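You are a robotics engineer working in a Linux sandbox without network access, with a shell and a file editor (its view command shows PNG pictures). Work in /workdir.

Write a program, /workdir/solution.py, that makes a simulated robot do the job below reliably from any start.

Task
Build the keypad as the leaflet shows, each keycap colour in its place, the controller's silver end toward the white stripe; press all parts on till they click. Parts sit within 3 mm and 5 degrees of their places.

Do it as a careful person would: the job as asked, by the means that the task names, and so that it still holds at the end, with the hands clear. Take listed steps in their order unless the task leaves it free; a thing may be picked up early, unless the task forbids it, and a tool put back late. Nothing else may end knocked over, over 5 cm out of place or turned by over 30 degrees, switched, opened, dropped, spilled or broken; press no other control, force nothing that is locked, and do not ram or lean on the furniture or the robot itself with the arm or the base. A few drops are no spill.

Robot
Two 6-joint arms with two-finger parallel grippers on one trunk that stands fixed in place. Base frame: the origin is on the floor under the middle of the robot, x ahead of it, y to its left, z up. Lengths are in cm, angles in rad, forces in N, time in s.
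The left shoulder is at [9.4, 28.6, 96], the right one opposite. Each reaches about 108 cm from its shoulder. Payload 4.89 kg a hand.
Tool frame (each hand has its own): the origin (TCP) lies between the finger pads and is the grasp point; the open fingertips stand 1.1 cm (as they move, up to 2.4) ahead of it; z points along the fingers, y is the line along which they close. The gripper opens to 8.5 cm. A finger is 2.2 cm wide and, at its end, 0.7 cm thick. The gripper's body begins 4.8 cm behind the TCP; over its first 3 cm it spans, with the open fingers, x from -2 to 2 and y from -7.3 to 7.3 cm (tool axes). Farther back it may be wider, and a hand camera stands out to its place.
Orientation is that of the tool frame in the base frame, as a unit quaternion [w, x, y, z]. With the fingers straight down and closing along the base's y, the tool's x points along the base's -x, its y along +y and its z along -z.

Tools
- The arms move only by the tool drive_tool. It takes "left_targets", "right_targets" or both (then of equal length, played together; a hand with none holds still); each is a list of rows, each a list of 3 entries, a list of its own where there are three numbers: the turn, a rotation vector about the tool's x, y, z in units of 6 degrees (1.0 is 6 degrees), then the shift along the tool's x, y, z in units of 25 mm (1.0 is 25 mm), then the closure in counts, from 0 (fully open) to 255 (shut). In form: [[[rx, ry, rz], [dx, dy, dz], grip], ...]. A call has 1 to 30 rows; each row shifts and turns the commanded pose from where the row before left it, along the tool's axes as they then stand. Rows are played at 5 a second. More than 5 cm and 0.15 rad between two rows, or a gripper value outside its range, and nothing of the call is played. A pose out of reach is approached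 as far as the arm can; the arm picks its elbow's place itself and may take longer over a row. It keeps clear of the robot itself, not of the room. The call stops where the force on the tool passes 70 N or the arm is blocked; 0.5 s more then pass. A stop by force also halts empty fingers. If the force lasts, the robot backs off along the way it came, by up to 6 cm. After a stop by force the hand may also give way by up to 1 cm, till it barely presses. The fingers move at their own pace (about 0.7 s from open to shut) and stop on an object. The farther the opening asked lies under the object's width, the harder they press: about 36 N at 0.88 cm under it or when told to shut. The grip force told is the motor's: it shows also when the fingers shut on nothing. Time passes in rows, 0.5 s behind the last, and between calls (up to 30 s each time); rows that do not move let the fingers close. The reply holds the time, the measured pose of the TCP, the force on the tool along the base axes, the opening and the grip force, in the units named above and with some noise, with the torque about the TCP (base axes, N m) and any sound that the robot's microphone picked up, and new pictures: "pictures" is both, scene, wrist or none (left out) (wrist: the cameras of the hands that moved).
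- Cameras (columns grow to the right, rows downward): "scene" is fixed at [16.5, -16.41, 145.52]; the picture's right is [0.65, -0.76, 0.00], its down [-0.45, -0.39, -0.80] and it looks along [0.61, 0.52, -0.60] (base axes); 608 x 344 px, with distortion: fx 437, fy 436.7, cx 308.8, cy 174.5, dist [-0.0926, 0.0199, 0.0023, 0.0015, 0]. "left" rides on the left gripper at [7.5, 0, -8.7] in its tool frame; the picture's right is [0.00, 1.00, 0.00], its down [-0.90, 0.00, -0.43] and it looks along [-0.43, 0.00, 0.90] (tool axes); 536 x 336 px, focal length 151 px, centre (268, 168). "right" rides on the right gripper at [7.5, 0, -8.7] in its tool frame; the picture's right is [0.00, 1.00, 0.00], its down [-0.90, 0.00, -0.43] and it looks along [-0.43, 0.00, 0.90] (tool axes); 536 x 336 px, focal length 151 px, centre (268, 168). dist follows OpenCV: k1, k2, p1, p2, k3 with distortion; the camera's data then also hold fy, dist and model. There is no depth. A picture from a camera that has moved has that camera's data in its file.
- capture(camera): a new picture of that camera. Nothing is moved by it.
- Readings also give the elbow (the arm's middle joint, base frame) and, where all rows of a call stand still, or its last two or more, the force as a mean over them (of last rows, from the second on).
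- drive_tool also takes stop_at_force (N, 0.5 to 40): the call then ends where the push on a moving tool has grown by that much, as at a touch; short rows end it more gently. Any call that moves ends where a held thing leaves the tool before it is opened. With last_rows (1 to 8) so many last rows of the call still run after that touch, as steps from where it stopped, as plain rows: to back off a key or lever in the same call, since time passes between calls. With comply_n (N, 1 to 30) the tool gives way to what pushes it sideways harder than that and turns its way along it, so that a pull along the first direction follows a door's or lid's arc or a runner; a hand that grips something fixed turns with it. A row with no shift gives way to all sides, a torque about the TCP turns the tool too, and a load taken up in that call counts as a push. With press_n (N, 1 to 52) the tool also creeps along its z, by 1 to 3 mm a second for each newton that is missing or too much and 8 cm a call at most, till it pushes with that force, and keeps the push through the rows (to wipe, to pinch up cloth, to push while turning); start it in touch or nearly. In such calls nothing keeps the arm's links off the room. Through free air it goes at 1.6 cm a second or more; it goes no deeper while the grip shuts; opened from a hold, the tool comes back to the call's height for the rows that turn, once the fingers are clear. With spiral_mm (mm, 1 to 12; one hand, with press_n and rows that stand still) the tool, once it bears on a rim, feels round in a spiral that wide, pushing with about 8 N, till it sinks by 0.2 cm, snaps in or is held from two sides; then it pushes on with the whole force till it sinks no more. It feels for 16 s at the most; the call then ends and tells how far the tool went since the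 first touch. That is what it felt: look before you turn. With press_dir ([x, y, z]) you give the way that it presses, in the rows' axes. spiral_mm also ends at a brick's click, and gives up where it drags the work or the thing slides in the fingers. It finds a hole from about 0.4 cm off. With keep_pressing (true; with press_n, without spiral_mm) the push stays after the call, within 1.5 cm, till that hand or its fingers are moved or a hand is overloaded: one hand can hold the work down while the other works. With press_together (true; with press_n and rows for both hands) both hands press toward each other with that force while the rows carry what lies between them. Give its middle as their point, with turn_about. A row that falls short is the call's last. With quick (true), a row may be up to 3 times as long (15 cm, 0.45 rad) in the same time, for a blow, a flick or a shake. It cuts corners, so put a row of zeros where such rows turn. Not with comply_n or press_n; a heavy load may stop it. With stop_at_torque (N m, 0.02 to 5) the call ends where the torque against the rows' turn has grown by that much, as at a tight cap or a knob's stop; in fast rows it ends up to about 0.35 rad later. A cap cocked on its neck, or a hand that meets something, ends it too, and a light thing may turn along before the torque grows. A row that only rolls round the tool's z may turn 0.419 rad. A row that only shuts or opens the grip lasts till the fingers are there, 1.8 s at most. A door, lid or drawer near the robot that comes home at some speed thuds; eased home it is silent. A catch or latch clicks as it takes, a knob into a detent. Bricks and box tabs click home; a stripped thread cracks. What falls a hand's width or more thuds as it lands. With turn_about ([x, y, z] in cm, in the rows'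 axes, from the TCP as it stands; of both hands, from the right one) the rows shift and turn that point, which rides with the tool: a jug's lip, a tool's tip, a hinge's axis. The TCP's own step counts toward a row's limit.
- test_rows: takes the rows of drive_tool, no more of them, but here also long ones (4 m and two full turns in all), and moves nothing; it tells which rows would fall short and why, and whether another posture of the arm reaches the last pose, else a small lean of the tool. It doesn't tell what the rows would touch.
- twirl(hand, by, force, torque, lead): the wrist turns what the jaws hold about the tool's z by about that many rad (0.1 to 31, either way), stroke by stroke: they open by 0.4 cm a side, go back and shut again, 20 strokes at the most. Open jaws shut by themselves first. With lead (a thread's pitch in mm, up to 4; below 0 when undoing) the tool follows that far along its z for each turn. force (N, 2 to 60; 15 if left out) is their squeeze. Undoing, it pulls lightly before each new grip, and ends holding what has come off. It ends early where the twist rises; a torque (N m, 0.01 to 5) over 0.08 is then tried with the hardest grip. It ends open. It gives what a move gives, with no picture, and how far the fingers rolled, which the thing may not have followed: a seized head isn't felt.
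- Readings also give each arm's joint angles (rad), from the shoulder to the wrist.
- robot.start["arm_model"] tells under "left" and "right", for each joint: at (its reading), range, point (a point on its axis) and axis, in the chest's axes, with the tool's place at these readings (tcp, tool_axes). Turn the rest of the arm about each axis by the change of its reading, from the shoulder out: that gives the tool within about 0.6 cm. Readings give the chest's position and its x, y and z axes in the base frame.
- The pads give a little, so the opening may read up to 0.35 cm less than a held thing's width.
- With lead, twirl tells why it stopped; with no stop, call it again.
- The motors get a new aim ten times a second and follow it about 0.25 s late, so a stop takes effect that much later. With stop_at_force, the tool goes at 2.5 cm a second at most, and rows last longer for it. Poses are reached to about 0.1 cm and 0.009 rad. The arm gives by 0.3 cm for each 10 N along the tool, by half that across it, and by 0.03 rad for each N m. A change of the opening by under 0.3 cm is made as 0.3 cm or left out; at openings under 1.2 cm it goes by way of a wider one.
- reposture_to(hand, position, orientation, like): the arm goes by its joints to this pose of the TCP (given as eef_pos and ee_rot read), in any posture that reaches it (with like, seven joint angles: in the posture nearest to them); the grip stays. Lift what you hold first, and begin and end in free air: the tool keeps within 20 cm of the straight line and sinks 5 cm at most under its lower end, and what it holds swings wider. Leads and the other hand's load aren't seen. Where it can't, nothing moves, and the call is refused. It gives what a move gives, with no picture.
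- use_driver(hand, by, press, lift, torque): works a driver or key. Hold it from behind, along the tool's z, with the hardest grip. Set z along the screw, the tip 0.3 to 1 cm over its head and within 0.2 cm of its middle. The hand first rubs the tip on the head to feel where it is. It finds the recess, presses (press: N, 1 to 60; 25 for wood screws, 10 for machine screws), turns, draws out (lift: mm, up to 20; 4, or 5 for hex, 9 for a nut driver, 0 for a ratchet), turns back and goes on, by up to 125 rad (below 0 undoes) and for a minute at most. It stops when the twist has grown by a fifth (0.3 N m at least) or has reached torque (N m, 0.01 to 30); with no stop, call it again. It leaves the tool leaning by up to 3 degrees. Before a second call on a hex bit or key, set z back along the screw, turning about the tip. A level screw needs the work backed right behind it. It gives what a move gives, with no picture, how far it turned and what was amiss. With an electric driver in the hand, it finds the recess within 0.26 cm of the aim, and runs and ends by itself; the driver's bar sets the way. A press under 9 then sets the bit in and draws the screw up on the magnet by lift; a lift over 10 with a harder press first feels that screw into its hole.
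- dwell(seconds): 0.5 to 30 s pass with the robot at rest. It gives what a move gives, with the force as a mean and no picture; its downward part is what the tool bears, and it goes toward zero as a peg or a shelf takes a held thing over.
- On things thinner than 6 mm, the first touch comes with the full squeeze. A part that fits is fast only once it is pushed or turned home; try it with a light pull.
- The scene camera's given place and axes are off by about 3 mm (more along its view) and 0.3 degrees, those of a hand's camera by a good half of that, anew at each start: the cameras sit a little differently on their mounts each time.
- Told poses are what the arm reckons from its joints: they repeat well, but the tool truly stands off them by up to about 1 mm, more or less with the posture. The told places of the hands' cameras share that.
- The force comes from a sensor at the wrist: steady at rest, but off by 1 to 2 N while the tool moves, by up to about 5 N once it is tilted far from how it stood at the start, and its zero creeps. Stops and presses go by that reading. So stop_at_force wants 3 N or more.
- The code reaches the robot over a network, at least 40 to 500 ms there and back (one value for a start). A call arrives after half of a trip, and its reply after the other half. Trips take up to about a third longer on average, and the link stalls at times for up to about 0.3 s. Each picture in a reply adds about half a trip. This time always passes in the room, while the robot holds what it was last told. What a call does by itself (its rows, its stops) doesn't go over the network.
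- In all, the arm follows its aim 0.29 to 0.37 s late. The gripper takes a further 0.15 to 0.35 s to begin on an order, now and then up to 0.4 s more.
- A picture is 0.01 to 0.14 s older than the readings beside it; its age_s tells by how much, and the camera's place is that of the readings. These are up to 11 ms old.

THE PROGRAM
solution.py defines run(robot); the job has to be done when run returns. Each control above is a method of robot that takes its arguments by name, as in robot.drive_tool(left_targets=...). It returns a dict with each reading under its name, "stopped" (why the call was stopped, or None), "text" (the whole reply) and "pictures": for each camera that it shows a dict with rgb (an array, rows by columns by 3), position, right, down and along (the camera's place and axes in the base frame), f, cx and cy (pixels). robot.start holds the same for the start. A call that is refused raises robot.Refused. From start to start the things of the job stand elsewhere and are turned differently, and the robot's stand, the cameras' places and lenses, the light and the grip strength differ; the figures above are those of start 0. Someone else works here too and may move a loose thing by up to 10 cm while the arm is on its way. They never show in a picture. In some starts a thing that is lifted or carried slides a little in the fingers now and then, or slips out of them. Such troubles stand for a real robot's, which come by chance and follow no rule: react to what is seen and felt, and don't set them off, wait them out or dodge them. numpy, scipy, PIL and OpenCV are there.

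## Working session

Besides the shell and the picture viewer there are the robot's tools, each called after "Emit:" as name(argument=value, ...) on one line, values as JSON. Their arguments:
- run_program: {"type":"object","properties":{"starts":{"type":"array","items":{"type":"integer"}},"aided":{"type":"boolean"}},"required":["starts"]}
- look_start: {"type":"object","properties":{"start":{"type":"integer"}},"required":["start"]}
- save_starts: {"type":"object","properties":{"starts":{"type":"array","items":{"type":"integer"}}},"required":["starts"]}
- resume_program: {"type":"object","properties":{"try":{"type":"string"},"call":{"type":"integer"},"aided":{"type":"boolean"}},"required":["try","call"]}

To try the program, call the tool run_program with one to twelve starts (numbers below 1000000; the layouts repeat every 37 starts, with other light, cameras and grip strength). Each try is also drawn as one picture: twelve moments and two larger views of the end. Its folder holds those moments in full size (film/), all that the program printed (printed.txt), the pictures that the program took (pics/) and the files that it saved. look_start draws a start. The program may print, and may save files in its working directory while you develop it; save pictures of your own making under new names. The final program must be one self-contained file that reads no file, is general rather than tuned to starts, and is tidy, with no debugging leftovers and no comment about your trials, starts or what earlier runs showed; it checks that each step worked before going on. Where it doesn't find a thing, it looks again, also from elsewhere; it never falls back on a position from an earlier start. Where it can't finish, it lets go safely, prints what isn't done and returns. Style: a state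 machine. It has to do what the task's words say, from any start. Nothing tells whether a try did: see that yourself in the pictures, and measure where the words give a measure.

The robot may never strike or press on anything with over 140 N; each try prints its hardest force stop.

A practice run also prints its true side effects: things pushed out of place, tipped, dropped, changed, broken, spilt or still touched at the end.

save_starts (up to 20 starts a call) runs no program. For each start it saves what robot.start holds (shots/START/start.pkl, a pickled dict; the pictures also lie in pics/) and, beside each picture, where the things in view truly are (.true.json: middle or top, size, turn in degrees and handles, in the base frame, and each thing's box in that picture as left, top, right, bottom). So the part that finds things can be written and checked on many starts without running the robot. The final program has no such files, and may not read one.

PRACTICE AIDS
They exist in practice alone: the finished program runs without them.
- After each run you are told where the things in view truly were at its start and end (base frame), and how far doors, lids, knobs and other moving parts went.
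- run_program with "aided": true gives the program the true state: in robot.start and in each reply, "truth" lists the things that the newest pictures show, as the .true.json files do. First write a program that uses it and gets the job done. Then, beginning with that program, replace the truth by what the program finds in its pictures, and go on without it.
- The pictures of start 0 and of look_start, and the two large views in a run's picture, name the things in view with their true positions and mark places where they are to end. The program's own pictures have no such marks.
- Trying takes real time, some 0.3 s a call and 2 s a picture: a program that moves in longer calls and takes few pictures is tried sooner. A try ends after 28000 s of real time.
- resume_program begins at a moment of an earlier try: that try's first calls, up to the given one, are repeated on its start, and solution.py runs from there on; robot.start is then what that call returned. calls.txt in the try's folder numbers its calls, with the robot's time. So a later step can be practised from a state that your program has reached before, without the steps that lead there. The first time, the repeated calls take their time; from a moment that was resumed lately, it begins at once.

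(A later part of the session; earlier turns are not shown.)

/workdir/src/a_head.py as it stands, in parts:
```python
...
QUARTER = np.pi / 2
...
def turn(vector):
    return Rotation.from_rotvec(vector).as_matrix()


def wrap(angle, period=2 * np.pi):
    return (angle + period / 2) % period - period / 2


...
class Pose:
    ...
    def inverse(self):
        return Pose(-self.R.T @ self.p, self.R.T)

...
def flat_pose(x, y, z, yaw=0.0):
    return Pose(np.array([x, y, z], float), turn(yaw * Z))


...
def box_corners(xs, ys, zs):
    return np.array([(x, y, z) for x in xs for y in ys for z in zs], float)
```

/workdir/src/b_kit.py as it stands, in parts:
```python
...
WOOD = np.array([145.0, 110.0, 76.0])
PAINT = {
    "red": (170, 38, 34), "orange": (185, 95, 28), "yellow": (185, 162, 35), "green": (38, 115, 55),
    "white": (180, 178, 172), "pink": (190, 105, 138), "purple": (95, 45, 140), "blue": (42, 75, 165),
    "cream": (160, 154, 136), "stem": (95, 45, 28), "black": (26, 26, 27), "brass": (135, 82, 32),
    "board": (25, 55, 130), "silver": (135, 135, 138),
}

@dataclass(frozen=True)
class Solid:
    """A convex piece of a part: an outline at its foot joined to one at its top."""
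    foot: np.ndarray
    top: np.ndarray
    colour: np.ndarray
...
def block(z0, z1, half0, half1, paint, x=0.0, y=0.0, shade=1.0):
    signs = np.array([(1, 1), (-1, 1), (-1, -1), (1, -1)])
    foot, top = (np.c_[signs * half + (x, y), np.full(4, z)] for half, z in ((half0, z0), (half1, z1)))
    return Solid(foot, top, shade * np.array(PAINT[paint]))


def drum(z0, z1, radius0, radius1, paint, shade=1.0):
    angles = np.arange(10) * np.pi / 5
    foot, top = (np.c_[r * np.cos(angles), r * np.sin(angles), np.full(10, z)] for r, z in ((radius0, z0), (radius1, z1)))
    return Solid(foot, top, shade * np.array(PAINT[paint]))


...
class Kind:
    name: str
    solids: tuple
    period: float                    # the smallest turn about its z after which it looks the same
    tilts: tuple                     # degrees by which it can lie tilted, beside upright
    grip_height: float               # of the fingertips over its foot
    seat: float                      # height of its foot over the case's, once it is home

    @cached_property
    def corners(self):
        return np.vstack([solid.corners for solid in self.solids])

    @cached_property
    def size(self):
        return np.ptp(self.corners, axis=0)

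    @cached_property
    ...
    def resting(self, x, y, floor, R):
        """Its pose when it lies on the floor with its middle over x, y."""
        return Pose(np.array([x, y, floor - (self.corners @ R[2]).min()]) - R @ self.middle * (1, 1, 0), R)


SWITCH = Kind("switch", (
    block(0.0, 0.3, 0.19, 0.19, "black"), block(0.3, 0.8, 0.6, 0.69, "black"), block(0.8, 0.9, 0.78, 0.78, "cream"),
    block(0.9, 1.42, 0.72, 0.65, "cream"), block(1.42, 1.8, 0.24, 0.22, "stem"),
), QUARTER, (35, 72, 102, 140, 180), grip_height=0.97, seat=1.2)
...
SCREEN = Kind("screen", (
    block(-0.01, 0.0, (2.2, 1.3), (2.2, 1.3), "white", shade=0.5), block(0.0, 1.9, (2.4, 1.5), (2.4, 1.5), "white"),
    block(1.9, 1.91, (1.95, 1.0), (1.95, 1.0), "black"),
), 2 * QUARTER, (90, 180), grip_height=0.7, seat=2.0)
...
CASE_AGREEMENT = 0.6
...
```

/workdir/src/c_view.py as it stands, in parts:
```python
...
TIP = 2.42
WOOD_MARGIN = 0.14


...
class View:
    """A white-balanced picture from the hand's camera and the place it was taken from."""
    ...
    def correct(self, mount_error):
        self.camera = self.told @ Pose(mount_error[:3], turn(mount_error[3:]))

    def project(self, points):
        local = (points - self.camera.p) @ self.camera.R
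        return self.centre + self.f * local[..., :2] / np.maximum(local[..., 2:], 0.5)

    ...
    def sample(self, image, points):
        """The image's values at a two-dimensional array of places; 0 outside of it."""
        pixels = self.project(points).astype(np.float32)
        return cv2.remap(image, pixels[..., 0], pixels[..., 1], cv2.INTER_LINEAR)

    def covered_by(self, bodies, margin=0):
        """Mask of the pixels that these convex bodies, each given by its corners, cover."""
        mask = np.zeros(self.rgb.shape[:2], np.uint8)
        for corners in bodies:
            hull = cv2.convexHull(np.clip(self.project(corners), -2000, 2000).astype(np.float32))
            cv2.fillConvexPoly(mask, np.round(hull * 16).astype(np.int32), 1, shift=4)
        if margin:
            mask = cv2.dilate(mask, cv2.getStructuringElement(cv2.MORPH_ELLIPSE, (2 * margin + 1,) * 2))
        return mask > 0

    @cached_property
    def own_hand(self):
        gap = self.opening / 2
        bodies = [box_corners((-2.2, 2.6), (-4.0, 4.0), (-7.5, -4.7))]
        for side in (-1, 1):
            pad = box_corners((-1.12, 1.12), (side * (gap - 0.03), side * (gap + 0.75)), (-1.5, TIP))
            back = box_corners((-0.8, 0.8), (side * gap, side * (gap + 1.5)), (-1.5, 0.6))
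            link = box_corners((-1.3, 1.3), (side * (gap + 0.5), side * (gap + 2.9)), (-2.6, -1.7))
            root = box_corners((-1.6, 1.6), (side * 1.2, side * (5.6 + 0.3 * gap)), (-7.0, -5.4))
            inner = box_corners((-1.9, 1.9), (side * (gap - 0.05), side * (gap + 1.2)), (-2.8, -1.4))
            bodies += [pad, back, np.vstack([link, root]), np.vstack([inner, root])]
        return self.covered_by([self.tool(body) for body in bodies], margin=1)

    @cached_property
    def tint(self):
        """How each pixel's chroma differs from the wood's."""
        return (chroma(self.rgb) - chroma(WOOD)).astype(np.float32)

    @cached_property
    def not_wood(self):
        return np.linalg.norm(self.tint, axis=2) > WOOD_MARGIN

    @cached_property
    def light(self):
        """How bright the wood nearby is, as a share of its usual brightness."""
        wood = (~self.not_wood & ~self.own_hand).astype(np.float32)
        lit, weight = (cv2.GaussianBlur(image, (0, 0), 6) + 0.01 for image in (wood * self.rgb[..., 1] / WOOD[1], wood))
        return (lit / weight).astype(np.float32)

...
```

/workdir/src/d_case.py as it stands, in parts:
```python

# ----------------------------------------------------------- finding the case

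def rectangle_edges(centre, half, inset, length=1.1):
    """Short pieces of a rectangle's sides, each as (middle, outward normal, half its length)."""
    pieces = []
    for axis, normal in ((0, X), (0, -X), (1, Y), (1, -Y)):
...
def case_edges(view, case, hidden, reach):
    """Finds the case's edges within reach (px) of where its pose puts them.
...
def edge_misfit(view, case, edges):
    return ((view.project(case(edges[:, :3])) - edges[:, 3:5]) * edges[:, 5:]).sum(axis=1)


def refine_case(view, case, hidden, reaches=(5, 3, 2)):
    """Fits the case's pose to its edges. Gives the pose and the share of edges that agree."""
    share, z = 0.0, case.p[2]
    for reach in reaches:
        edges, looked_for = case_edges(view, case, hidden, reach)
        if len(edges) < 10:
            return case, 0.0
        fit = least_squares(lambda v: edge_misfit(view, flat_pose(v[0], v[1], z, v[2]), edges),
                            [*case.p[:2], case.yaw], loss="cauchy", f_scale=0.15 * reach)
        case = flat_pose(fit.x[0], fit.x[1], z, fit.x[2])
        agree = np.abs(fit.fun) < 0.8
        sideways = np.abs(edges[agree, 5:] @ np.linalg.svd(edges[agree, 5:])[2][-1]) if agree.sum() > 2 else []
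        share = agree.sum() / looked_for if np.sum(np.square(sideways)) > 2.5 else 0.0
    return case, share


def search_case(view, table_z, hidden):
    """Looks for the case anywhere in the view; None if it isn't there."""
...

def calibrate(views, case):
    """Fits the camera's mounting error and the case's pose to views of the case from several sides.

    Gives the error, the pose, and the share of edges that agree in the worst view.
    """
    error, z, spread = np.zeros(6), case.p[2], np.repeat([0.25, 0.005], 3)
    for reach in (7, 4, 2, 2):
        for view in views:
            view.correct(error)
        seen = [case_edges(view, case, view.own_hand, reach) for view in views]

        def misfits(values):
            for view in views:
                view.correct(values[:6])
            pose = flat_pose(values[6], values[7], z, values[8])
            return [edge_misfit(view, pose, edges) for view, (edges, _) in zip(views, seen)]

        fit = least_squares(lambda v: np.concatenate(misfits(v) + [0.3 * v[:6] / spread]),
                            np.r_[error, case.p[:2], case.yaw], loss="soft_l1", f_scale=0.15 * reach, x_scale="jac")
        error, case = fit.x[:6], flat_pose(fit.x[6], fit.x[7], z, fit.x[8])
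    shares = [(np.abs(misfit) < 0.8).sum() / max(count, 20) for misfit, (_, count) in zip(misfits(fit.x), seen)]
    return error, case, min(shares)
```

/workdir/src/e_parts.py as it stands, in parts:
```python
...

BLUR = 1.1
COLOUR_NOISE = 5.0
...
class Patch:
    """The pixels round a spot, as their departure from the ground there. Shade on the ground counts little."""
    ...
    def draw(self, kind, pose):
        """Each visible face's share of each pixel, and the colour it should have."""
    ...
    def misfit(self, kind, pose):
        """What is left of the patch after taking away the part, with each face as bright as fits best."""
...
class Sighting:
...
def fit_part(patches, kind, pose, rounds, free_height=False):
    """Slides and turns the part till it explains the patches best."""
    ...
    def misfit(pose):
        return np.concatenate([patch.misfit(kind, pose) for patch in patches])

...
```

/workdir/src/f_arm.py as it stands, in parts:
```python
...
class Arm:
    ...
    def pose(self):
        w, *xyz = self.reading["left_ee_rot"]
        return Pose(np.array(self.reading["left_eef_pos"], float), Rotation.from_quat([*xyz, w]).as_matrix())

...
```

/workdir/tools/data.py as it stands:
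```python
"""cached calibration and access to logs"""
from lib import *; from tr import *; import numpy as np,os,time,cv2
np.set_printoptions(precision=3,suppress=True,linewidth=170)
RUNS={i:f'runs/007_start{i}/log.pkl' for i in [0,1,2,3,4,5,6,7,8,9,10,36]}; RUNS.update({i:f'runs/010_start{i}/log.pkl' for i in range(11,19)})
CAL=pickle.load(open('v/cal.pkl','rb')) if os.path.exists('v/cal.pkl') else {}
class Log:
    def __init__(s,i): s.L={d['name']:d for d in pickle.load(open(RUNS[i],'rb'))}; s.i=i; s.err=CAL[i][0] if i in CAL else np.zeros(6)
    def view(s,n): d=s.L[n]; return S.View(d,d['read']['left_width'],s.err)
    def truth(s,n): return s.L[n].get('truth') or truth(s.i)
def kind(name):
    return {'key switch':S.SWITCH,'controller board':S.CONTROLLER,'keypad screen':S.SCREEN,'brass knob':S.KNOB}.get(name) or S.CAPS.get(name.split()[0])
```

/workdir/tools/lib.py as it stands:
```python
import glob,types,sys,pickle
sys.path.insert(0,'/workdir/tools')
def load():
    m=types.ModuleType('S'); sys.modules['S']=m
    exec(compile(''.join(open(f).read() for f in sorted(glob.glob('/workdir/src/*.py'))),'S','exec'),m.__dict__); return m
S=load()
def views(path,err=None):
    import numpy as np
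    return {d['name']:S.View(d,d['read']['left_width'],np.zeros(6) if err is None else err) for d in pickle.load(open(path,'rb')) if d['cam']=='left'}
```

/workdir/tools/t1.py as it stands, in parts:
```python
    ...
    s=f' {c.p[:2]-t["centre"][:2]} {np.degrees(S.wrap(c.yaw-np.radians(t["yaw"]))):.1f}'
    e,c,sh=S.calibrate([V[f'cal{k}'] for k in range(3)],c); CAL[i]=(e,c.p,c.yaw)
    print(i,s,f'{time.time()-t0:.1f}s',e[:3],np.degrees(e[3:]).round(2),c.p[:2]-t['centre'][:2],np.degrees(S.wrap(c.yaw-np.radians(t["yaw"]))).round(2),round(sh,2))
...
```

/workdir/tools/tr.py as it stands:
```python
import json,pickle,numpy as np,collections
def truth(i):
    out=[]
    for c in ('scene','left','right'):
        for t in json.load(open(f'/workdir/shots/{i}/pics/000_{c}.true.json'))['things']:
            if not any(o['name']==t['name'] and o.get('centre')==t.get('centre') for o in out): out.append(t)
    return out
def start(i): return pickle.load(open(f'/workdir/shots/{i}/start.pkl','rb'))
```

```bash
cd /workdir && cat > tools/t6.py <<'EOF'
from data import *
C={}
pts={'keypad case':{'case':[(5,3,2),(-5,-3,2),(3.5,0,2),(-3.5,1.5,2)],'green board':[(0,0,2.15)]},'key switch':{'cream':[(.5,.5,1.42),(-.5,.5,1.42),(.5,-.5,1.42),(-.5,-.5,1.42)],'stem':[(0,0,1.8)]},'controller board':{'board':[(1.3,0,.76),(.5,.65,.76),(.5,-.65,.76)],'silver':[(-1.05,0,1.2)],'chip':[(.5,0,.86)]},'keypad screen':{'frame':[(0,1.27,1.9),(0,-1.27,1.9)],'window':[(0,0,1.9)]},'brass knob':{'brass':[(0,0,1.7)]},'switch holder':{'tray':[(0,0,1.4)]}}
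for i in RUNS:
    G=Log(i)
    for n in list(G.L)[1:]:
        if n.startswith(('grip','lift','lost')): continue
        v=None
        for t in G.truth(n):
            if t['tilt'] or (t['foot_top_z'][0]>74.05 ): continue
            P=pts.get(t['name']) or ({t['name'][:-7]:[(0,0,1.2)]} if 'keycap' in t['name'] else None)
            if not P: continue
            v=v or G.view(n); pose=S.flat_pose(*t['centre'][:2],74,np.radians(t['yaw']))
            if np.linalg.norm(pose.p-v.camera.p)>(20 if 'cap' not in t['name'] and 'knob' not in t['name'] else 28): continue
            for k,q in P.items():
                px=v.project(pose(q)).round().astype(int)
                if px.min()<5 or px[:,0].max()>530 or px[:,1].max()>330 or v.own_hand[px[:,1],px[:,0]].any(): continue
                C.setdefault(k,[]).append(np.r_[np.median(v.rgb[px[:,1],px[:,0]],axis=0),v.light[px[0,1],px[0,0]],i])
for k,a in C.items():
    a=np.array(a); c=a[:,:3]/a[:,3:4]; m=np.median(c,axis=0); u=m/np.linalg.norm(m); sh=c@u/np.linalg.norm(m); perp=np.linalg.norm(c-np.outer(c@u,u),axis=1); raw=a[:,:3]@u/np.linalg.norm(m)
    print(f'{k:12s}',len(a),m.round(),'shade',np.percentile(sh,[3,20,80,97]).round(2),'raw',np.percentile(raw,[3,97]).round(2),'perp',np.percentile(perp,[50,90,97]).round())
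EOF
python tools/t6.py
```

```text
orange       163 [226. 120.  37.] shade [0.87 0.94 1.05 1.11] raw [0.64 1.14] perp [ 7. 19. 25.]
green        151 [ 55. 143.  67.] shade [0.8  0.95 1.09 1.18] raw [0.52 1.19] perp [ 5. 17. 20.]
pink         134 [234. 135. 166.] shade [0.87 0.94 1.07 1.14] raw [0.67 1.17] perp [ 6. 10. 12.]
red          139 [186.  55.  50.] shade [0.81 0.94 1.06 1.14] raw [0.55 1.2 ] perp [11. 20. 25.]
yellow       109 [224. 190.  43.] shade [0.81 0.91 1.07 1.12] raw [0.58 1.13] perp [ 6. 19. 36.]
white        137 [216. 206. 192.] shade [0.86 0.92 1.06 1.15] raw [0.69 1.17] perp [4. 7. 9.]
case         122 [78. 81. 84.] shade [0.72 0.84 1.15 1.31] raw [0.72 1.3 ] perp [3. 4. 7.]
green board  238 [29. 42. 33.] shade [0.51 0.74 1.39 2.8 ] raw [0.51 2.8 ] perp [ 3. 19. 32.]
cream        178 [201. 186. 159.] shade [0.76 0.89 1.15 1.34] raw [0.39 1.07] perp [ 4.  9. 12.]
stem         184 [130.  84.  62.] shade [0.63 0.84 1.17 1.47] raw [0.36 1.49] perp [10. 28. 42.]
frame        46 [208. 197. 178.] shade [0.61 0.89 1.13 1.61] raw [0.39 1.02] perp [ 7. 10. 17.]
window       46 [20. 20. 22.] shade [0.67 0.84 1.13 1.28] raw [0.5  1.26] perp [1. 2. 3.]
board        58 [ 57.  82. 153.] shade [0.75 0.92 1.15 1.6 ] raw [0.43 1.25] perp [14. 48. 91.]
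silver       59 [221. 215. 205.] shade [0.58 0.7  1.21 1.4 ] raw [0.34 1.19] perp [ 5.  9. 11.]
chip         59 [59. 58. 58.] shade [0.52 0.71 1.2  1.35] raw [0.28 1.21] perp [ 3. 10. 20.]
```

```bash
cd /workdir && python - <<'EOF'
s=open('/workdir/src/b_kit.py').read()
a=s.index('    "red": (170'); b=s.index('}\n\n\n@dataclass(frozen=True)\nclass Solid')
s=s[:a]+'''    "red": (186, 55, 50), "orange": (226, 120, 37), "yellow": (224, 190, 43), "green": (55, 143, 67),
    "white": (214, 204, 188), "pink": (234, 135, 166), "purple": (125, 65, 165), "blue": (55, 95, 190),
    "cream": (201, 186, 159), "stem": (130, 70, 45), "black": (30, 30, 31), "brass": (175, 110, 45),
    "board": (42, 72, 155), "silver": (190, 186, 180),
'''+s[b:]
open('/workdir/src/b_kit.py','w').write(s)
s=open('/workdir/src/e_parts.py').read()
s=s.replace("BLUR = 1.1","BLUR = 1.5")
s+='''

def guesses(kind, spot, floor):
    """Poses to start a fit from: each way the kind can lie, turned in steps."""
    for rest in kind.rests:
        period = kind.period if abs(rest[2, 2]) > 0.99 else 4 * QUARTER
        for yaw in np.arange(0, max(period, 0.1), np.pi / 5):
            yield kind.resting(spot[0], spot[1], floor, turn(yaw * Z) @ rest)


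def identify(patches, spot, floor, kinds):
    """The kind of part, and its pose, that explain the patches best."""
    fits = [fit_part(patches[:1], kind, pose, 1) for kind in kinds for pose in guesses(kind, spot, floor)]
    for keep, rounds in ((10, 2), (3, 8)):
        fits = [fit_part(patches, fit.kind, fit.pose, rounds, len(patches) > 1)
                for fit in sorted(fits, key=lambda fit: fit.cost)[:keep]]
    return min(fits, key=lambda fit: fit.cost)
'''
open('/workdir/src/e_parts.py','w').write(s)
EOF
cat > tools/samples.py <<'EOF'
"""close looks with truth: list of (start, name, kind, truth thing)"""
from data import *
def samples(starts=None):
    for i in starts or RUNS:
        G=Log(i)
        for n in G.L:
            if not n.startswith('near'): continue
            v=G.view(n); T=[t for t in G.truth(n) if kind(t['name'])]
            t=min(T,key=lambda t:np.hypot(*(v.tool.p[:2]-t['centre'][:2])))
            if np.hypot(*(v.tool.p[:2]-t['centre'][:2]))<0.5: yield i,n,v,kind(t['name']),t
def show(patch,k,pose,z=6):
    px=patch.pixels.T.astype(int); lo=px.min(0); sz=np.ptp(px,axis=0).max()+1; Wi=np.linalg.inv(patch.weights)
    left=patch.misfit(k,pose).reshape(-1,3); sh,col=patch.draw(k,pose); g=patch.ground@Wi
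    out=[]
    for vals in ((patch.seen@Wi)+g, sh.T@col+np.outer(1-sh.sum(0),g), np.repeat(np.linalg.norm(left,axis=1,keepdims=True)*30,3,1)):
        im=np.zeros((sz,sz,3),np.uint8); im[px[:,1]-lo[1],px[:,0]-lo[0]]=np.clip(vals,0,255); out.append(cv2.resize(im,(130,130),interpolation=0))
    return np.hstack(out)
def sheet(ims,cols,f='v/a.png'):
    ims=list(ims)
    while len(ims)%cols: ims.append(ims[0]*0)
    cv2.imwrite(f,np.vstack([np.hstack(ims[i:i+cols]) for i in range(0,len(ims),cols)])[...,::-1])
EOF
cat > tools/t7.py <<'EOF'
from samples import *
E={}; ims=[]; cnt={}
for i,n,v,k,t in samples():
    if t['tilt'] or t['foot_top_z'][0]>74.1: continue
    t0=time.time()
    p=S.Patch(v,np.array(t['centre']),k.radius); f=S.fit_part([p],k,S.flat_pose(*t['centre'][:2],74,np.radians(t['yaw'])),8)
    e=v.tool.R.T@(f.pose.p-(*t['centre'][:2],74)); key='cap' if 'cap' in k.name else k.name
    E.setdefault(key,[]).append([*e[:2],np.degrees(S.wrap(f.pose.yaw-np.radians(t['yaw']))),f.share,time.time()-t0,i])
    cnt[key]=cnt.get(key,0)+1
    if cnt[key]%{'cap':9,'switch':9}.get(key,4)==0: ims.append(show(p,k,f.pose))
for k,a in E.items():
    a=np.array(a); print(k,len(a),'mean',a.mean(0)[:5],'sd',a.std(0)[:4],'max',np.abs(a).max(0)[:3],'minshare',a[:,3].min().round(2))
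sheet(ims[:24],4)
EOF
python tools/t7.py
```

```text
controller 16 mean [-0.06   0.021 -0.11   0.876  0.029] sd [0.068 0.074 0.476 0.052] max [0.163 0.17  1.66 ] minshare 0.75
screen 18 mean [0.011 0.004 0.147 0.868 0.024] sd [0.068 0.111 0.527 0.055] max [0.158 0.364 1.218] minshare 0.74
switch 60 mean [ 0.022 -0.01  -0.852  0.853  0.027] sd [0.061 0.091 2.116 0.048] max [0.182 0.388 8.705] minshare 0.69
cap 51 mean [ 0.007 -0.013  0.457  0.904  0.019] sd [0.057 0.083 1.402 0.024] max [0.149 0.334 5.097] minshare 0.85
```

View /workdir/v/a.png

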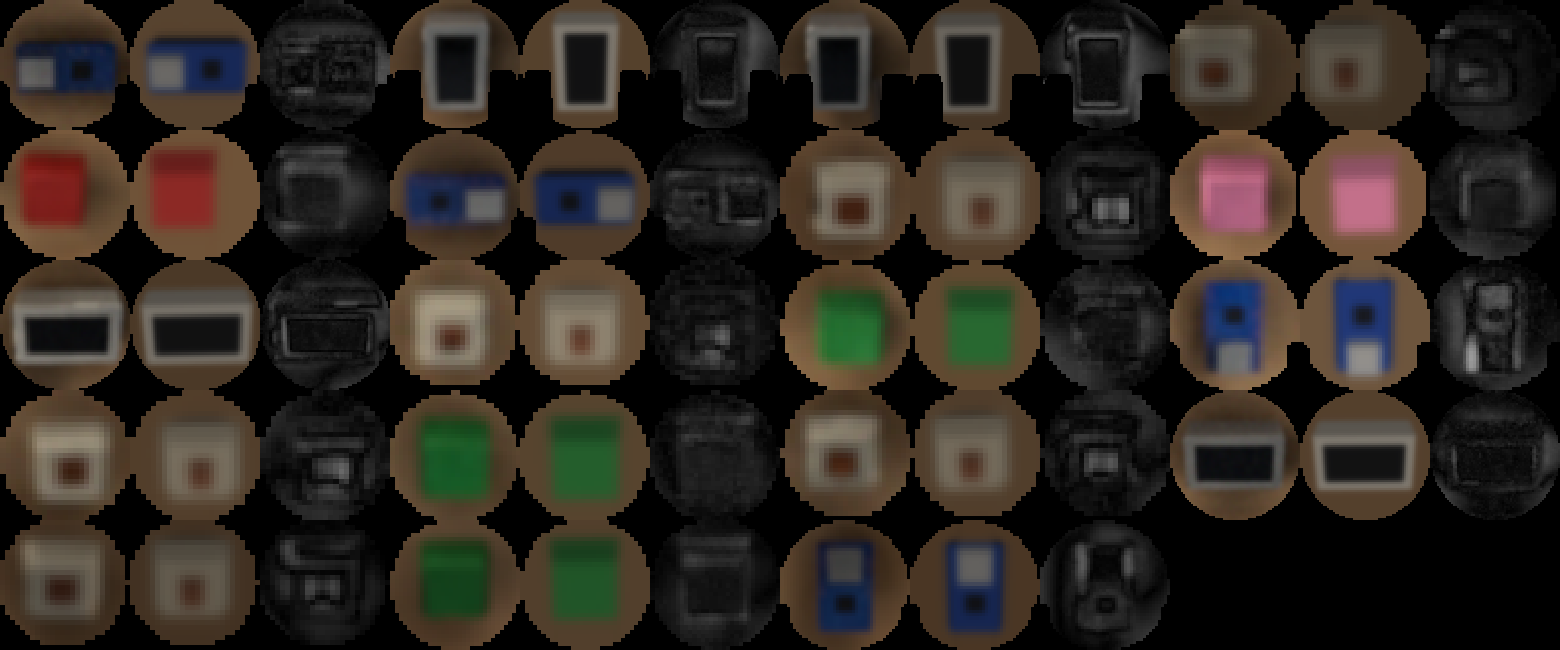

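```bash
cd /workdir && python - <<'EOF'
s=open('tools/t1.py').read()
s=s.replace("    e,c,sh=S.calibrate(","    if i in (8,14): c=S.search_case(V['cal1'],74,V['cal1'].own_hand) or S.search_case(V['cal0'],74,V['cal0'].own_hand)\n    e,c,sh=S.calibrate(")
open('tools/t1.py','w').write(s)
EOF
python tools/t1.py | grep -E '^(8|14) ' ; cat > tools/t8.py <<'EOF'
from samples import *
import dataclasses
from scipy.optimize import least_squares
b=S.block
def sw(p): return dataclasses.replace(S.SWITCH,solids=(b(0.0, 0.3, 0.19, 0.19, "black"), b(0.3, 0.8, 0.6, 0.69, "black"), b(0.8, 0.9, p[0], p[0], "cream"),b(0.9, 1.42, p[1], p[2], "cream"), b(1.42, 1.8, p[3], p[4], "stem",shade=p[5])))
def cap(p,k): c=k.name.split()[0]; return dataclasses.replace(k,solids=(k.solids[0],b(0,1.2,p[0],p[1],c)))
def ctl(p): return dataclasses.replace(S.CONTROLLER,solids=(b(0.0, p[0], (1.5, 0.12), (1.5, 0.12), "black", y=0.76), b(0.0, p[0], (1.5, 0.12), (1.5, 0.12), "black", y=-0.76),b(p[0], p[0]+.16, (p[1], p[2]), (p[1], p[2]), "board"), b(p[0]+.16, p[0]+.26, p[3], p[3], "black", x=p[4]),b(p[0]+.16, 1.2, (p[5], p[6]), (p[5], p[6]), "silver", x=p[7])))
def scr(p): return dataclasses.replace(S.SCREEN,solids=(S.SCREEN.solids[0],b(0.0, 1.9, p[:2], p[2:4], "white"),b(1.9, 1.91, p[4:6], p[4:6], "black")))
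D={}
for i,n,v,k,t in samples():
    if t['tilt'] or t['foot_top_z'][0]>74.1: continue
    p=S.Patch(v,np.array(t['centre']),k.radius); f=S.fit_part([p],k,S.flat_pose(*t['centre'][:2],74,np.radians(t['yaw'])),8); p.view=type('V',(),{})(); p.view.camera=v.camera; p.view.centre=v.centre; p.view.f=v.f; p.view.project=lambda q,s=p.view:S.View.project(s,q)
    D.setdefault('cap' if 'cap' in k.name else k.name,[]).append([p,k,f.pose])
for key,mk,p0 in [('switch',lambda p,k:sw(p),[.78,.72,.65,.3,.3,1]),('cap',cap,[.9,.8]),('controller',lambda p,k:ctl(p),[.6,1.7,.95,.33,.5,.6,.58,-1.05]),('screen',lambda p,k:scr(p),[2.4,1.5,2.4,1.5,1.95,1.0])]:
    d=D[key][::2 if len(D[key])>30 else 1]; x=np.r_[p0,1.5]
    for it in range(3):
        def res(x):
            S.BLUR=x[-1]; return np.concatenate([p.misfit(mk(x[:-1],k),pose) for p,k,pose in d])
        r=least_squares(res,x,diff_step=0.01,max_nfev=6); x=r.x; S.BLUR=x[-1]
        for e in d: e[2]=S.fit_part([e[0]],mk(x[:-1],e[1]),e[2],4).pose
    print(key,x,r.cost)
EOF
python tools/t8.py
```

```text
8  [ 0.23  -0.079] 0.0 0.8s [ 0.143 -0.116  0.035] [-0.   -0.01 -0.02] [ 5.061 -2.476] -0.73 0.91
14  [2.507 5.62 ] -5.1 0.5s [-0.042 -0.05  -0.178] [-0.06  0.02 -0.06] [0.027 0.035] 0.09 0.93
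switch [0.666 0.806 0.665 0.299 0.19  0.726 1.235] 6995.49246292753
cap [0.834 0.836 1.359] 10795.187112457217
controller [ 0.62   1.678  0.904  0.325  0.493  0.6    0.662 -1.011  1.668] 16422.65924268783
screen [2.35  1.463 2.39  1.501 1.868 0.964 1.332] 29593.851741226637
```

```bash
cd /workdir && python - <<'EOF'
import sys; sys.path.insert(0,'tools')
from tr import *
s=start(0); m=s['arm_model']['left']
print(m if not isinstance(m,dict) else {k:v for k,v in m.items()})
A=np.array([[*start(i)['left_eef_pos'],*start(i)['right_eef_pos'],*start(i)['chest position'],*start(i)['left_ee_rot'],*start(i)['right_ee_rot']] for i in range(37)])
print(A.min(0).round(2),A.max(0).round(2),sep='\n')
EOF
```

```text
{'at': [-0.24609, 0.02234, 0.0, 1.80956, 1.83225, 1.5708, -0.24662], 'range': [[-2.96706, 2.96706], [-1.65806, 1.95477], [0.0, 0.0], [0.03491, 2.86234], [-1.15192, 4.76475], [-2.96706, 2.96706], [-3.05433, 3.05433]], 'point': [[6.0, 42.0, 0.0], [9.36, 28.62, 0.0], [9.36, 28.62, 0.0], [7.09, 41.55, 42.49], [43.82, 50.78, 32.37], [46.92, 38.46, 32.37], [56.62, 40.9, 22.37]], 'axis': [[0.0, 0.0, -1.0], [-0.2436, 0.9699, 0.0], [0.0, 0.0, 0.0], [-0.2436, 0.9699, 0.0], [0.2436, -0.9699, 0.0], [0.9699, 0.2436, 0.0002], [-0.0002, 0.0, 1.0]], 'slides': [False, False, False, False, False, False, False], 'tcp': [56.62, 40.9, 8.16], 'tool_axes': [[-1.0, 0.0005, -0.0002], [0.0005, 1.0, 0.0], [0.0002, 0.0, -1.0]]}
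[ 4.275e+01  3.751e+01  9.822e+01  4.718e+01 -9.720e+00  9.875e+01
 -2.000e-02 -2.000e-02  9.598e+01 -0.000e+00 -0.000e+00  1.000e+00
 -0.000e+00 -0.000e+00 -0.000e+00  1.000e+00 -0.000e+00]
[6.2900e+01 5.8030e+01 1.0847e+02 6.4220e+01 4.8700e+00 1.0907e+02
 2.0000e-02 2.0000e-02 9.6020e+01 0.0000e+00 0.0000e+00 1.0000e+00
 0.0000e+00 0.0000e+00 0.0000e+00 1.0000e+00 0.0000e+00]
```

```bash
cd /workdir && python - <<'EOF'
s=open('/workdir/src/b_kit.py').read()
a=s.index('SWITCH = Kind('); 
s=s[:a]+'''SWITCH = Kind("switch", "cream", (
    block(0.0, 0.3, 0.19, 0.19, "black"),
    block(0.3, 0.8, 0.6, 0.69, "black"),
    block(0.8, 0.9, 0.78, 0.78, "cream"),
    block(0.9, 1.42, 0.75, 0.66, "cream"),
    block(1.42, 1.8, 0.31, 0.22, "stem"),
), QUARTER, (35, 72, 102, 140, 180), grip_height=0.99, seat=1.2, lead=0.8)
CAPS = {colour: Kind(f"{colour} keycap", colour, (
    block(-0.01, 0.0, 0.4, 0.4, colour, shade=0.4),
    block(0.0, 1.2, 0.89, 0.82, colour),
), QUARTER, (93, 180), grip_height=0.3, seat=2.68, lead=0.4)
    for colour in ("red", "orange", "yellow", "green", "white", "pink", "purple", "blue")}
CONTROLLER = Kind("controller", "board", (
    block(0.0, 0.62, (1.5, 0.12), (1.5, 0.12), "black", y=0.76),
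    block(0.0, 0.62, (1.5, 0.12), (1.5, 0.12), "black", y=-0.76),
    block(0.62, 0.78, (1.69, 0.93), (1.69, 0.93), "board"),
    block(0.78, 0.88, 0.33, 0.33, "black", x=0.5),
    block(0.78, 1.2, (0.6, 0.65), (0.6, 0.65), "silver", x=-1.02),
), 4 * QUARTER, (90, -90, 180), grip_height=0.4, seat=2.25, lead=0.5)
SCREEN = Kind("screen", "white", (
    block(-0.01, 0.0, (2.2, 1.3), (2.2, 1.3), "white", shade=0.5),
    block(0.0, 1.9, (2.39, 1.49), (2.39, 1.49), "white"),
    block(1.9, 1.91, (1.87, 0.97), (1.87, 0.97), "black"),
), 2 * QUARTER, (90, 180), grip_height=0.7, seat=2.0, lead=1.5)
KNOB = Kind("knob", "brass", (
    drum(-0.01, 0.0, 0.4, 0.4, "brass", shade=0.3),
    drum(0.0, 1.7, 1.06, 1.03, "brass"),
), 0.0, (90, 180), grip_height=0.4, seat=2.25, lead=1.2)
KINDS = (SWITCH, *CAPS.values(), CONTROLLER, SCREEN, KNOB)

CASE_HALF = np.array([6.8, 5.4])
CASE_TOP = 2.0
HOLE_HALF = 0.7
HOLES = [(x, y) for y in (3.8, -3.8) for x in (-3.3, -1.1, 1.1, 3.3)]
SHAFTS = [(-5.0, 0.0), (5.0, 0.0)]
STRIPE_X, STRIPE_HALF = -6.32, (0.2, 3.45)


@dataclass(frozen=True)
class Place:
    kind: Kind
    x: float
    y: float
    hand_yaw: float = 0.0            # in the case's frame: keeps the fingers off the neighbours

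    @property
    def pose(self):
        return flat_pose(self.x, self.y, self.kind.seat)

    def __str__(self):
        return f"{self.kind.name} at ({self.x:+.1f}, {self.y:+.1f})"


# The leaflet's steps, in its order.
LEAFLET = (
    *(Place(SWITCH, x, y) for x, y in HOLES),
    *(Place(cap, x, y) for cap, (x, y) in zip(CAPS.values(), HOLES)),
    Place(CONTROLLER, 0.0, 0.0),
    Place(SCREEN, 0.0, 0.0, hand_yaw=QUARTER),
    *(Place(KNOB, x, y) for x, y in SHAFTS),
)

BENCH = ((52, 112), (-6, 96))        # x and y ranges that are searched
'''
s=s.replace('"stem": (130, 70, 45)','"stem": (100, 52, 33)').replace('"silver": (190, 186, 180),','"silver": (190, 186, 180), "case": (78, 81, 84), "teal": (50, 115, 110),')
s=s.replace("    name: str\n    solids: tuple\n","    name: str\n    paint: str                       # the one that shows most\n    solids: tuple                    # from its foot up\n")
s=s.replace("    seat: float                      # height of its foot over the case's, once it is home\n","    seat: float                      # height of its foot over the case's, once it is home\n    lead: float                      # how far over its seat it can first touch\n")
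open('/workdir/src/b_kit.py','w').write(s)

s=open('/workdir/src/c_view.py').read()
s=s.replace('''    @cached_property
    def tint(self):
        """How each pixel's chroma differs from the wood's."""
        return (chroma(self.rgb) - chroma(WOOD)).astype(np.float32)

    @cached_property
    def not_wood(self):
        return np.linalg.norm(self.tint, axis=2) > WOOD_MARGIN
''','''    @cached_property
    def chroma(self):
        return chroma(self.rgb)

    def coloured_like(self, colour, margin):
        return np.linalg.norm(self.chroma - chroma(np.float32(colour)), axis=2) < margin

    @cached_property
    def wood(self):
        return self.coloured_like(WOOD, 0.14)

    @cached_property
    def case_grey(self):
        return self.coloured_like(PAINT["case"], 0.13) & (self.rgb[..., 1] > 45) & (self.rgb[..., 1] < 150)

    @cached_property
    def black(self):
        return self.coloured_like(PAINT["black"], 0.4) & (self.rgb[..., 1] < 58)
''').replace("(~self.not_wood & ~self.own_hand)","(self.wood & ~self.own_hand)").replace("WOOD_MARGIN = 0.14\n","")
open('/workdir/src/c_view.py','w').write(s)

s=open('/workdir/src/d_case.py').read()
a=s.index('def refine_case'); b=s.index('def calibrate')
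s=s[:a]+'''def refine_case(view, case, hidden, reaches=(5, 3, 2), free_height=False):
    """Fits the case's pose to its edges. Gives the pose and the share of edges that agree."""
    share, z = 0.0, case.p[2]

    def pose(values):
        return flat_pose(values[0], values[1], values[3] if free_height else z, values[2])

    for reach in reaches:
        edges, looked_for = case_edges(view, case, hidden, reach)
        if len(edges) < 10:
            return case, 0.0
        fit = least_squares(lambda values: edge_misfit(view, pose(values), edges),
                            [*case.p[:2], case.yaw, case.p[2]][:4 if free_height else 3],
                            loss="cauchy", f_scale=0.15 * reach, max_nfev=30)
        case = pose(fit.x)
        normals = edges[np.abs(fit.fun) < 0.8, 5:]
        held_both_ways = np.linalg.eigvalsh(normals.T @ normals)[0] > 2.5
        share = len(normals) / max(looked_for, 20) if held_both_ways else 0.0
    return case, share


def stripe_contrast(view, case, hidden):
    """How much brighter the stripe's place is than the top beside it; None if it is hidden."""
    ys = np.linspace(-3.0, 3.0, 13)
    places = case([[(x, y, CASE_TOP) for y in ys] for x in (STRIPE_X, STRIPE_X + 0.65)])
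    clear = view.sample((~hidden).astype(np.float32), places).min(axis=0) > 0.9
    stripe, beside = view.sample(view.brightness, places)
    return float(np.median((stripe / (beside + 1))[clear])) if clear.sum() >= 4 else None


def search_case(view, bench_z, hides, free_height=False):
    """Looks for the case anywhere in the view; None if it isn't there.

    hides(pose) gives the pixels in which a case with that pose would be hidden.
    """
    scale, size = 3.0, 59
    xs, ys = (np.arange(low, high, 1 / scale) for low, high in BENCH)
    grid = np.stack([*np.meshgrid(xs, ys), np.full((len(ys), len(xs)), bench_z + CASE_TOP)], axis=-1)
    top_view = view.sample((view.case_grey.astype(np.float32) - view.wood) * ~view.own_hand, grid)
    local = np.stack([*np.meshgrid(*[(np.arange(size) - size // 2) / scale] * 2), np.zeros((size, size))], axis=-1)
    yaws, scores = np.arange(0, np.pi, np.pi / 30), []
    for yaw in yaws:
        beyond = (np.abs(local @ turn(yaw * Z))[..., :2] - CASE_HALF).max(axis=2)
        pattern = np.select([beyond < -1.2, beyond < 0, beyond < 1.2], [0.4, 1.0, -1.0]).astype(np.float32)
        scores.append(cv2.filter2D(top_view, -1, pattern, borderType=cv2.BORDER_CONSTANT))
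    scores = np.array(scores)
    for _ in range(5):
        k, row, column = np.unravel_index(np.argmax(scores), scores.shape)
        scores[np.abs(wrap(yaws - yaws[k], np.pi)) < 0.15, max(row - 5, 0):row + 6, max(column - 5, 0):column + 6] = -np.inf
        for yaw in (yaws[k], yaws[k] + np.pi):
            guess = flat_pose(xs[column], ys[row], bench_z, yaw)
            case, share = refine_case(view, guess, hides(guess), (5, 3, 2, 2), free_height)
            if share > CASE_AGREEMENT and (stripe_contrast(view, case, hides(case)) or 0) > 1.25:
                return case
    return None


'''+s[b:]
s=s.replace("# ----------------------------------------------------------- finding the case\n","# ----------------------------------------------------------- finding the case\n\nCASE_AGREEMENT = 0.65\n\n")
s+='''

@dataclass
class Keypad:
    """The case and what has been mounted on it."""
    pose: Pose
    mounted: list = field(default_factory=list)

    def hides(self, view, pose=None, extra=()):
        """The pixels taken by the hand, the mounted parts and these further bodies."""
        bodies = [((pose or self.pose) @ place.pose)(place.kind.corners) for place in self.mounted]
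        return view.own_hand | view.covered_by([*bodies, *extra], margin=2)

    def markings(self, view):
        """The pixels taken by the case's own light or coloured features, and by its outline."""
        shapes = [box_corners((STRIPE_X - 0.2, STRIPE_X + 0.2), (-3.5, 3.5), (CASE_TOP,)),
                  *(box_corners((x - 0.4, x + 0.4), (-0.4, 0.4), (CASE_TOP, 3.4)) for x, _ in SHAFTS)]
        return view.covered_by([self.pose(shape) for shape in shapes], margin=1)

    def holds(self, point, margin=0.0):
        return bool((np.abs(self.pose.inverse()(point))[:2] < CASE_HALF + margin).all())

    def follow(self, view, extra=()):
        """Brings the pose up to date from this view. Says whether the case was seen."""
        pose, share = refine_case(view, self.pose, self.hides(view, extra=extra))
        if share < CASE_AGREEMENT:
            pose = search_case(view, self.pose.p[2], lambda guess: self.hides(view, guess, extra))
        if pose is not None:
            self.pose = pose
        return pose is not None
'''
open('/workdir/src/d_case.py','w').write(s)
s=open('/workdir/src/e_parts.py').read().replace("BLUR = 1.5","BLUR = 1.35"); open('/workdir/src/e_parts.py','w').write(s)
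EOF
cat > tools/t4.py <<'EOF'
from data import *
for i in RUNS:
    G=Log(i); s=''; t0=time.time()
    for n in ['high','sv0','sv1','sv2','sv3','sv4']:
        v=G.view(n); t=[t for t in (G.L[n].get('truth') or [])+truth(i) if 'case' in t['name']][0]
        if n=='high': v.correct(np.zeros(6))
        c=S.search_case(v,74+(1.5 if n=='high' else 0),lambda p:v.own_hand,n=='high')
        if c is None: s+=' | none'; continue
        ok=np.linalg.norm(c.p[:2]-t['centre'][:2])<0.6; fl=abs(S.wrap(c.yaw-np.radians(t['yaw'])))<.1
        s+=f' | {"ok " if ok and fl else "FLP" if ok else "BAD"} {S.stripe_contrast(v,c,v.own_hand):.1f}'+(f' z{c.p[2]:.1f}' if n=='high' else '')
    print(i,s,f'{time.time()-t0:.1f}')
EOF
python tools/t4.py
```

```text
0  | ok  2.6 z73.7 | ok  3.3 | ok  3.0 | ok  3.1 | ok  3.1 | ok  2.7 0.9
1  | ok  1.8 z74.2 | ok  2.9 | ok  1.9 | ok  2.7 | none | none 1.2
2  | ok  2.2 z74.0 | ok  2.8 | ok  3.0 | ok  3.1 | ok  3.0 | ok  2.6 0.9
3  | ok  2.5 z74.0 | ok  3.1 | ok  3.2 | ok  3.4 | ok  3.1 | ok  2.1 0.9
4  | none | ok  2.1 | none | none | ok  2.8 | ok  2.8 1.4
5  | ok  2.9 z74.2 | ok  3.4 | ok  3.3 | ok  3.1 | ok  2.0 | ok  2.5 0.8
6  | ok  2.6 z74.0 | ok  3.0 | ok  3.1 | ok  3.1 | ok  3.0 | ok  2.0 0.9
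7  | none | ok  3.2 | none | ok  2.9 | ok  2.9 | ok  2.0 1.1
8  | ok  2.5 z74.2 | ok  3.2 | ok  2.8 | ok  2.9 | ok  2.8 | ok  2.0 0.9
9  | ok  2.1 z73.9 | ok  2.7 | ok  3.0 | ok  2.8 | ok  3.0 | ok  2.6 0.9
10  | ok  2.0 z73.9 | ok  2.8 | none | ok  2.8 | ok  3.0 | ok  2.1 1.1
36  | ok  2.4 z74.0 | ok  3.0 | ok  2.8 | ok  3.0 | ok  3.0 | ok  1.9 0.8
11  | ok  2.3 z74.0 | ok  3.0 | ok  3.3 | ok  3.5 | ok  3.1 | ok  2.2 0.9
12  | ok  2.3 z74.1 | ok  2.9 | ok  2.8 | ok  3.1 | ok  3.2 | ok  2.6 0.9
13  | ok  2.5 z73.5 | ok  3.1 | none | ok  3.0 | ok  3.0 | ok  2.6 1.1
14  | ok  2.0 z73.9 | ok  2.8 | ok  2.2 | ok  2.2 | ok  3.6 | ok  2.5 0.8
15  | none | ok  3.0 | none | ok  2.8 | ok  2.9 | ok  2.9 1.3
16  | ok  2.4 z74.3 | ok  3.0 | ok  2.9 | ok  2.8 | ok  2.7 | ok  2.5 0.8
17  | ok  1.9 z74.1 | ok  2.6 | ok  2.6 | ok  2.7 | ok  2.9 | ok  2.0 0.9
18  | ok  2.3 z74.3 | ok  2.7 | ok  2.6 | ok  2.8 | ok  3.1 | ok  1.7 0.8
```

```bash
cd /workdir && ls src tools exp runs && wc -l src/*.py
```

```text
exp:
common.py
e1.py
e2.py
e3.py
e4.py
e5.py

runs:
003_start6
004_start0
005_start0
006_start0
007_start0
007_start1
007_start10
007_start2
007_start3
007_start36
007_start4
007_start5
007_start6
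007_start7
007_start8
007_start9
008_start0
009_start0
010_start11
010_start12
010_start13
010_start14
010_start15
010_start16
010_start17
010_start18
011_start0
012_start0
013_start0

src:
a_head.py
b_kit.py
c_view.py
d_case.py
e_parts.py
f_arm.py

tools:
alltruth.py
an3.py
base.py
data.py
lib.py
mk.py
rect.py
samples.py
sheet.py
t1.py
t2.py
t3.py
t4.py
t5.py
t6.py
t7.py
t8.py
tr.py
up.py
   68 src/a_head.py
  147 src/b_kit.py
  104 src/c_view.py
  166 src/d_case.py
  137 src/e_parts.py
   64 src/f_arm.py
  686 total
```

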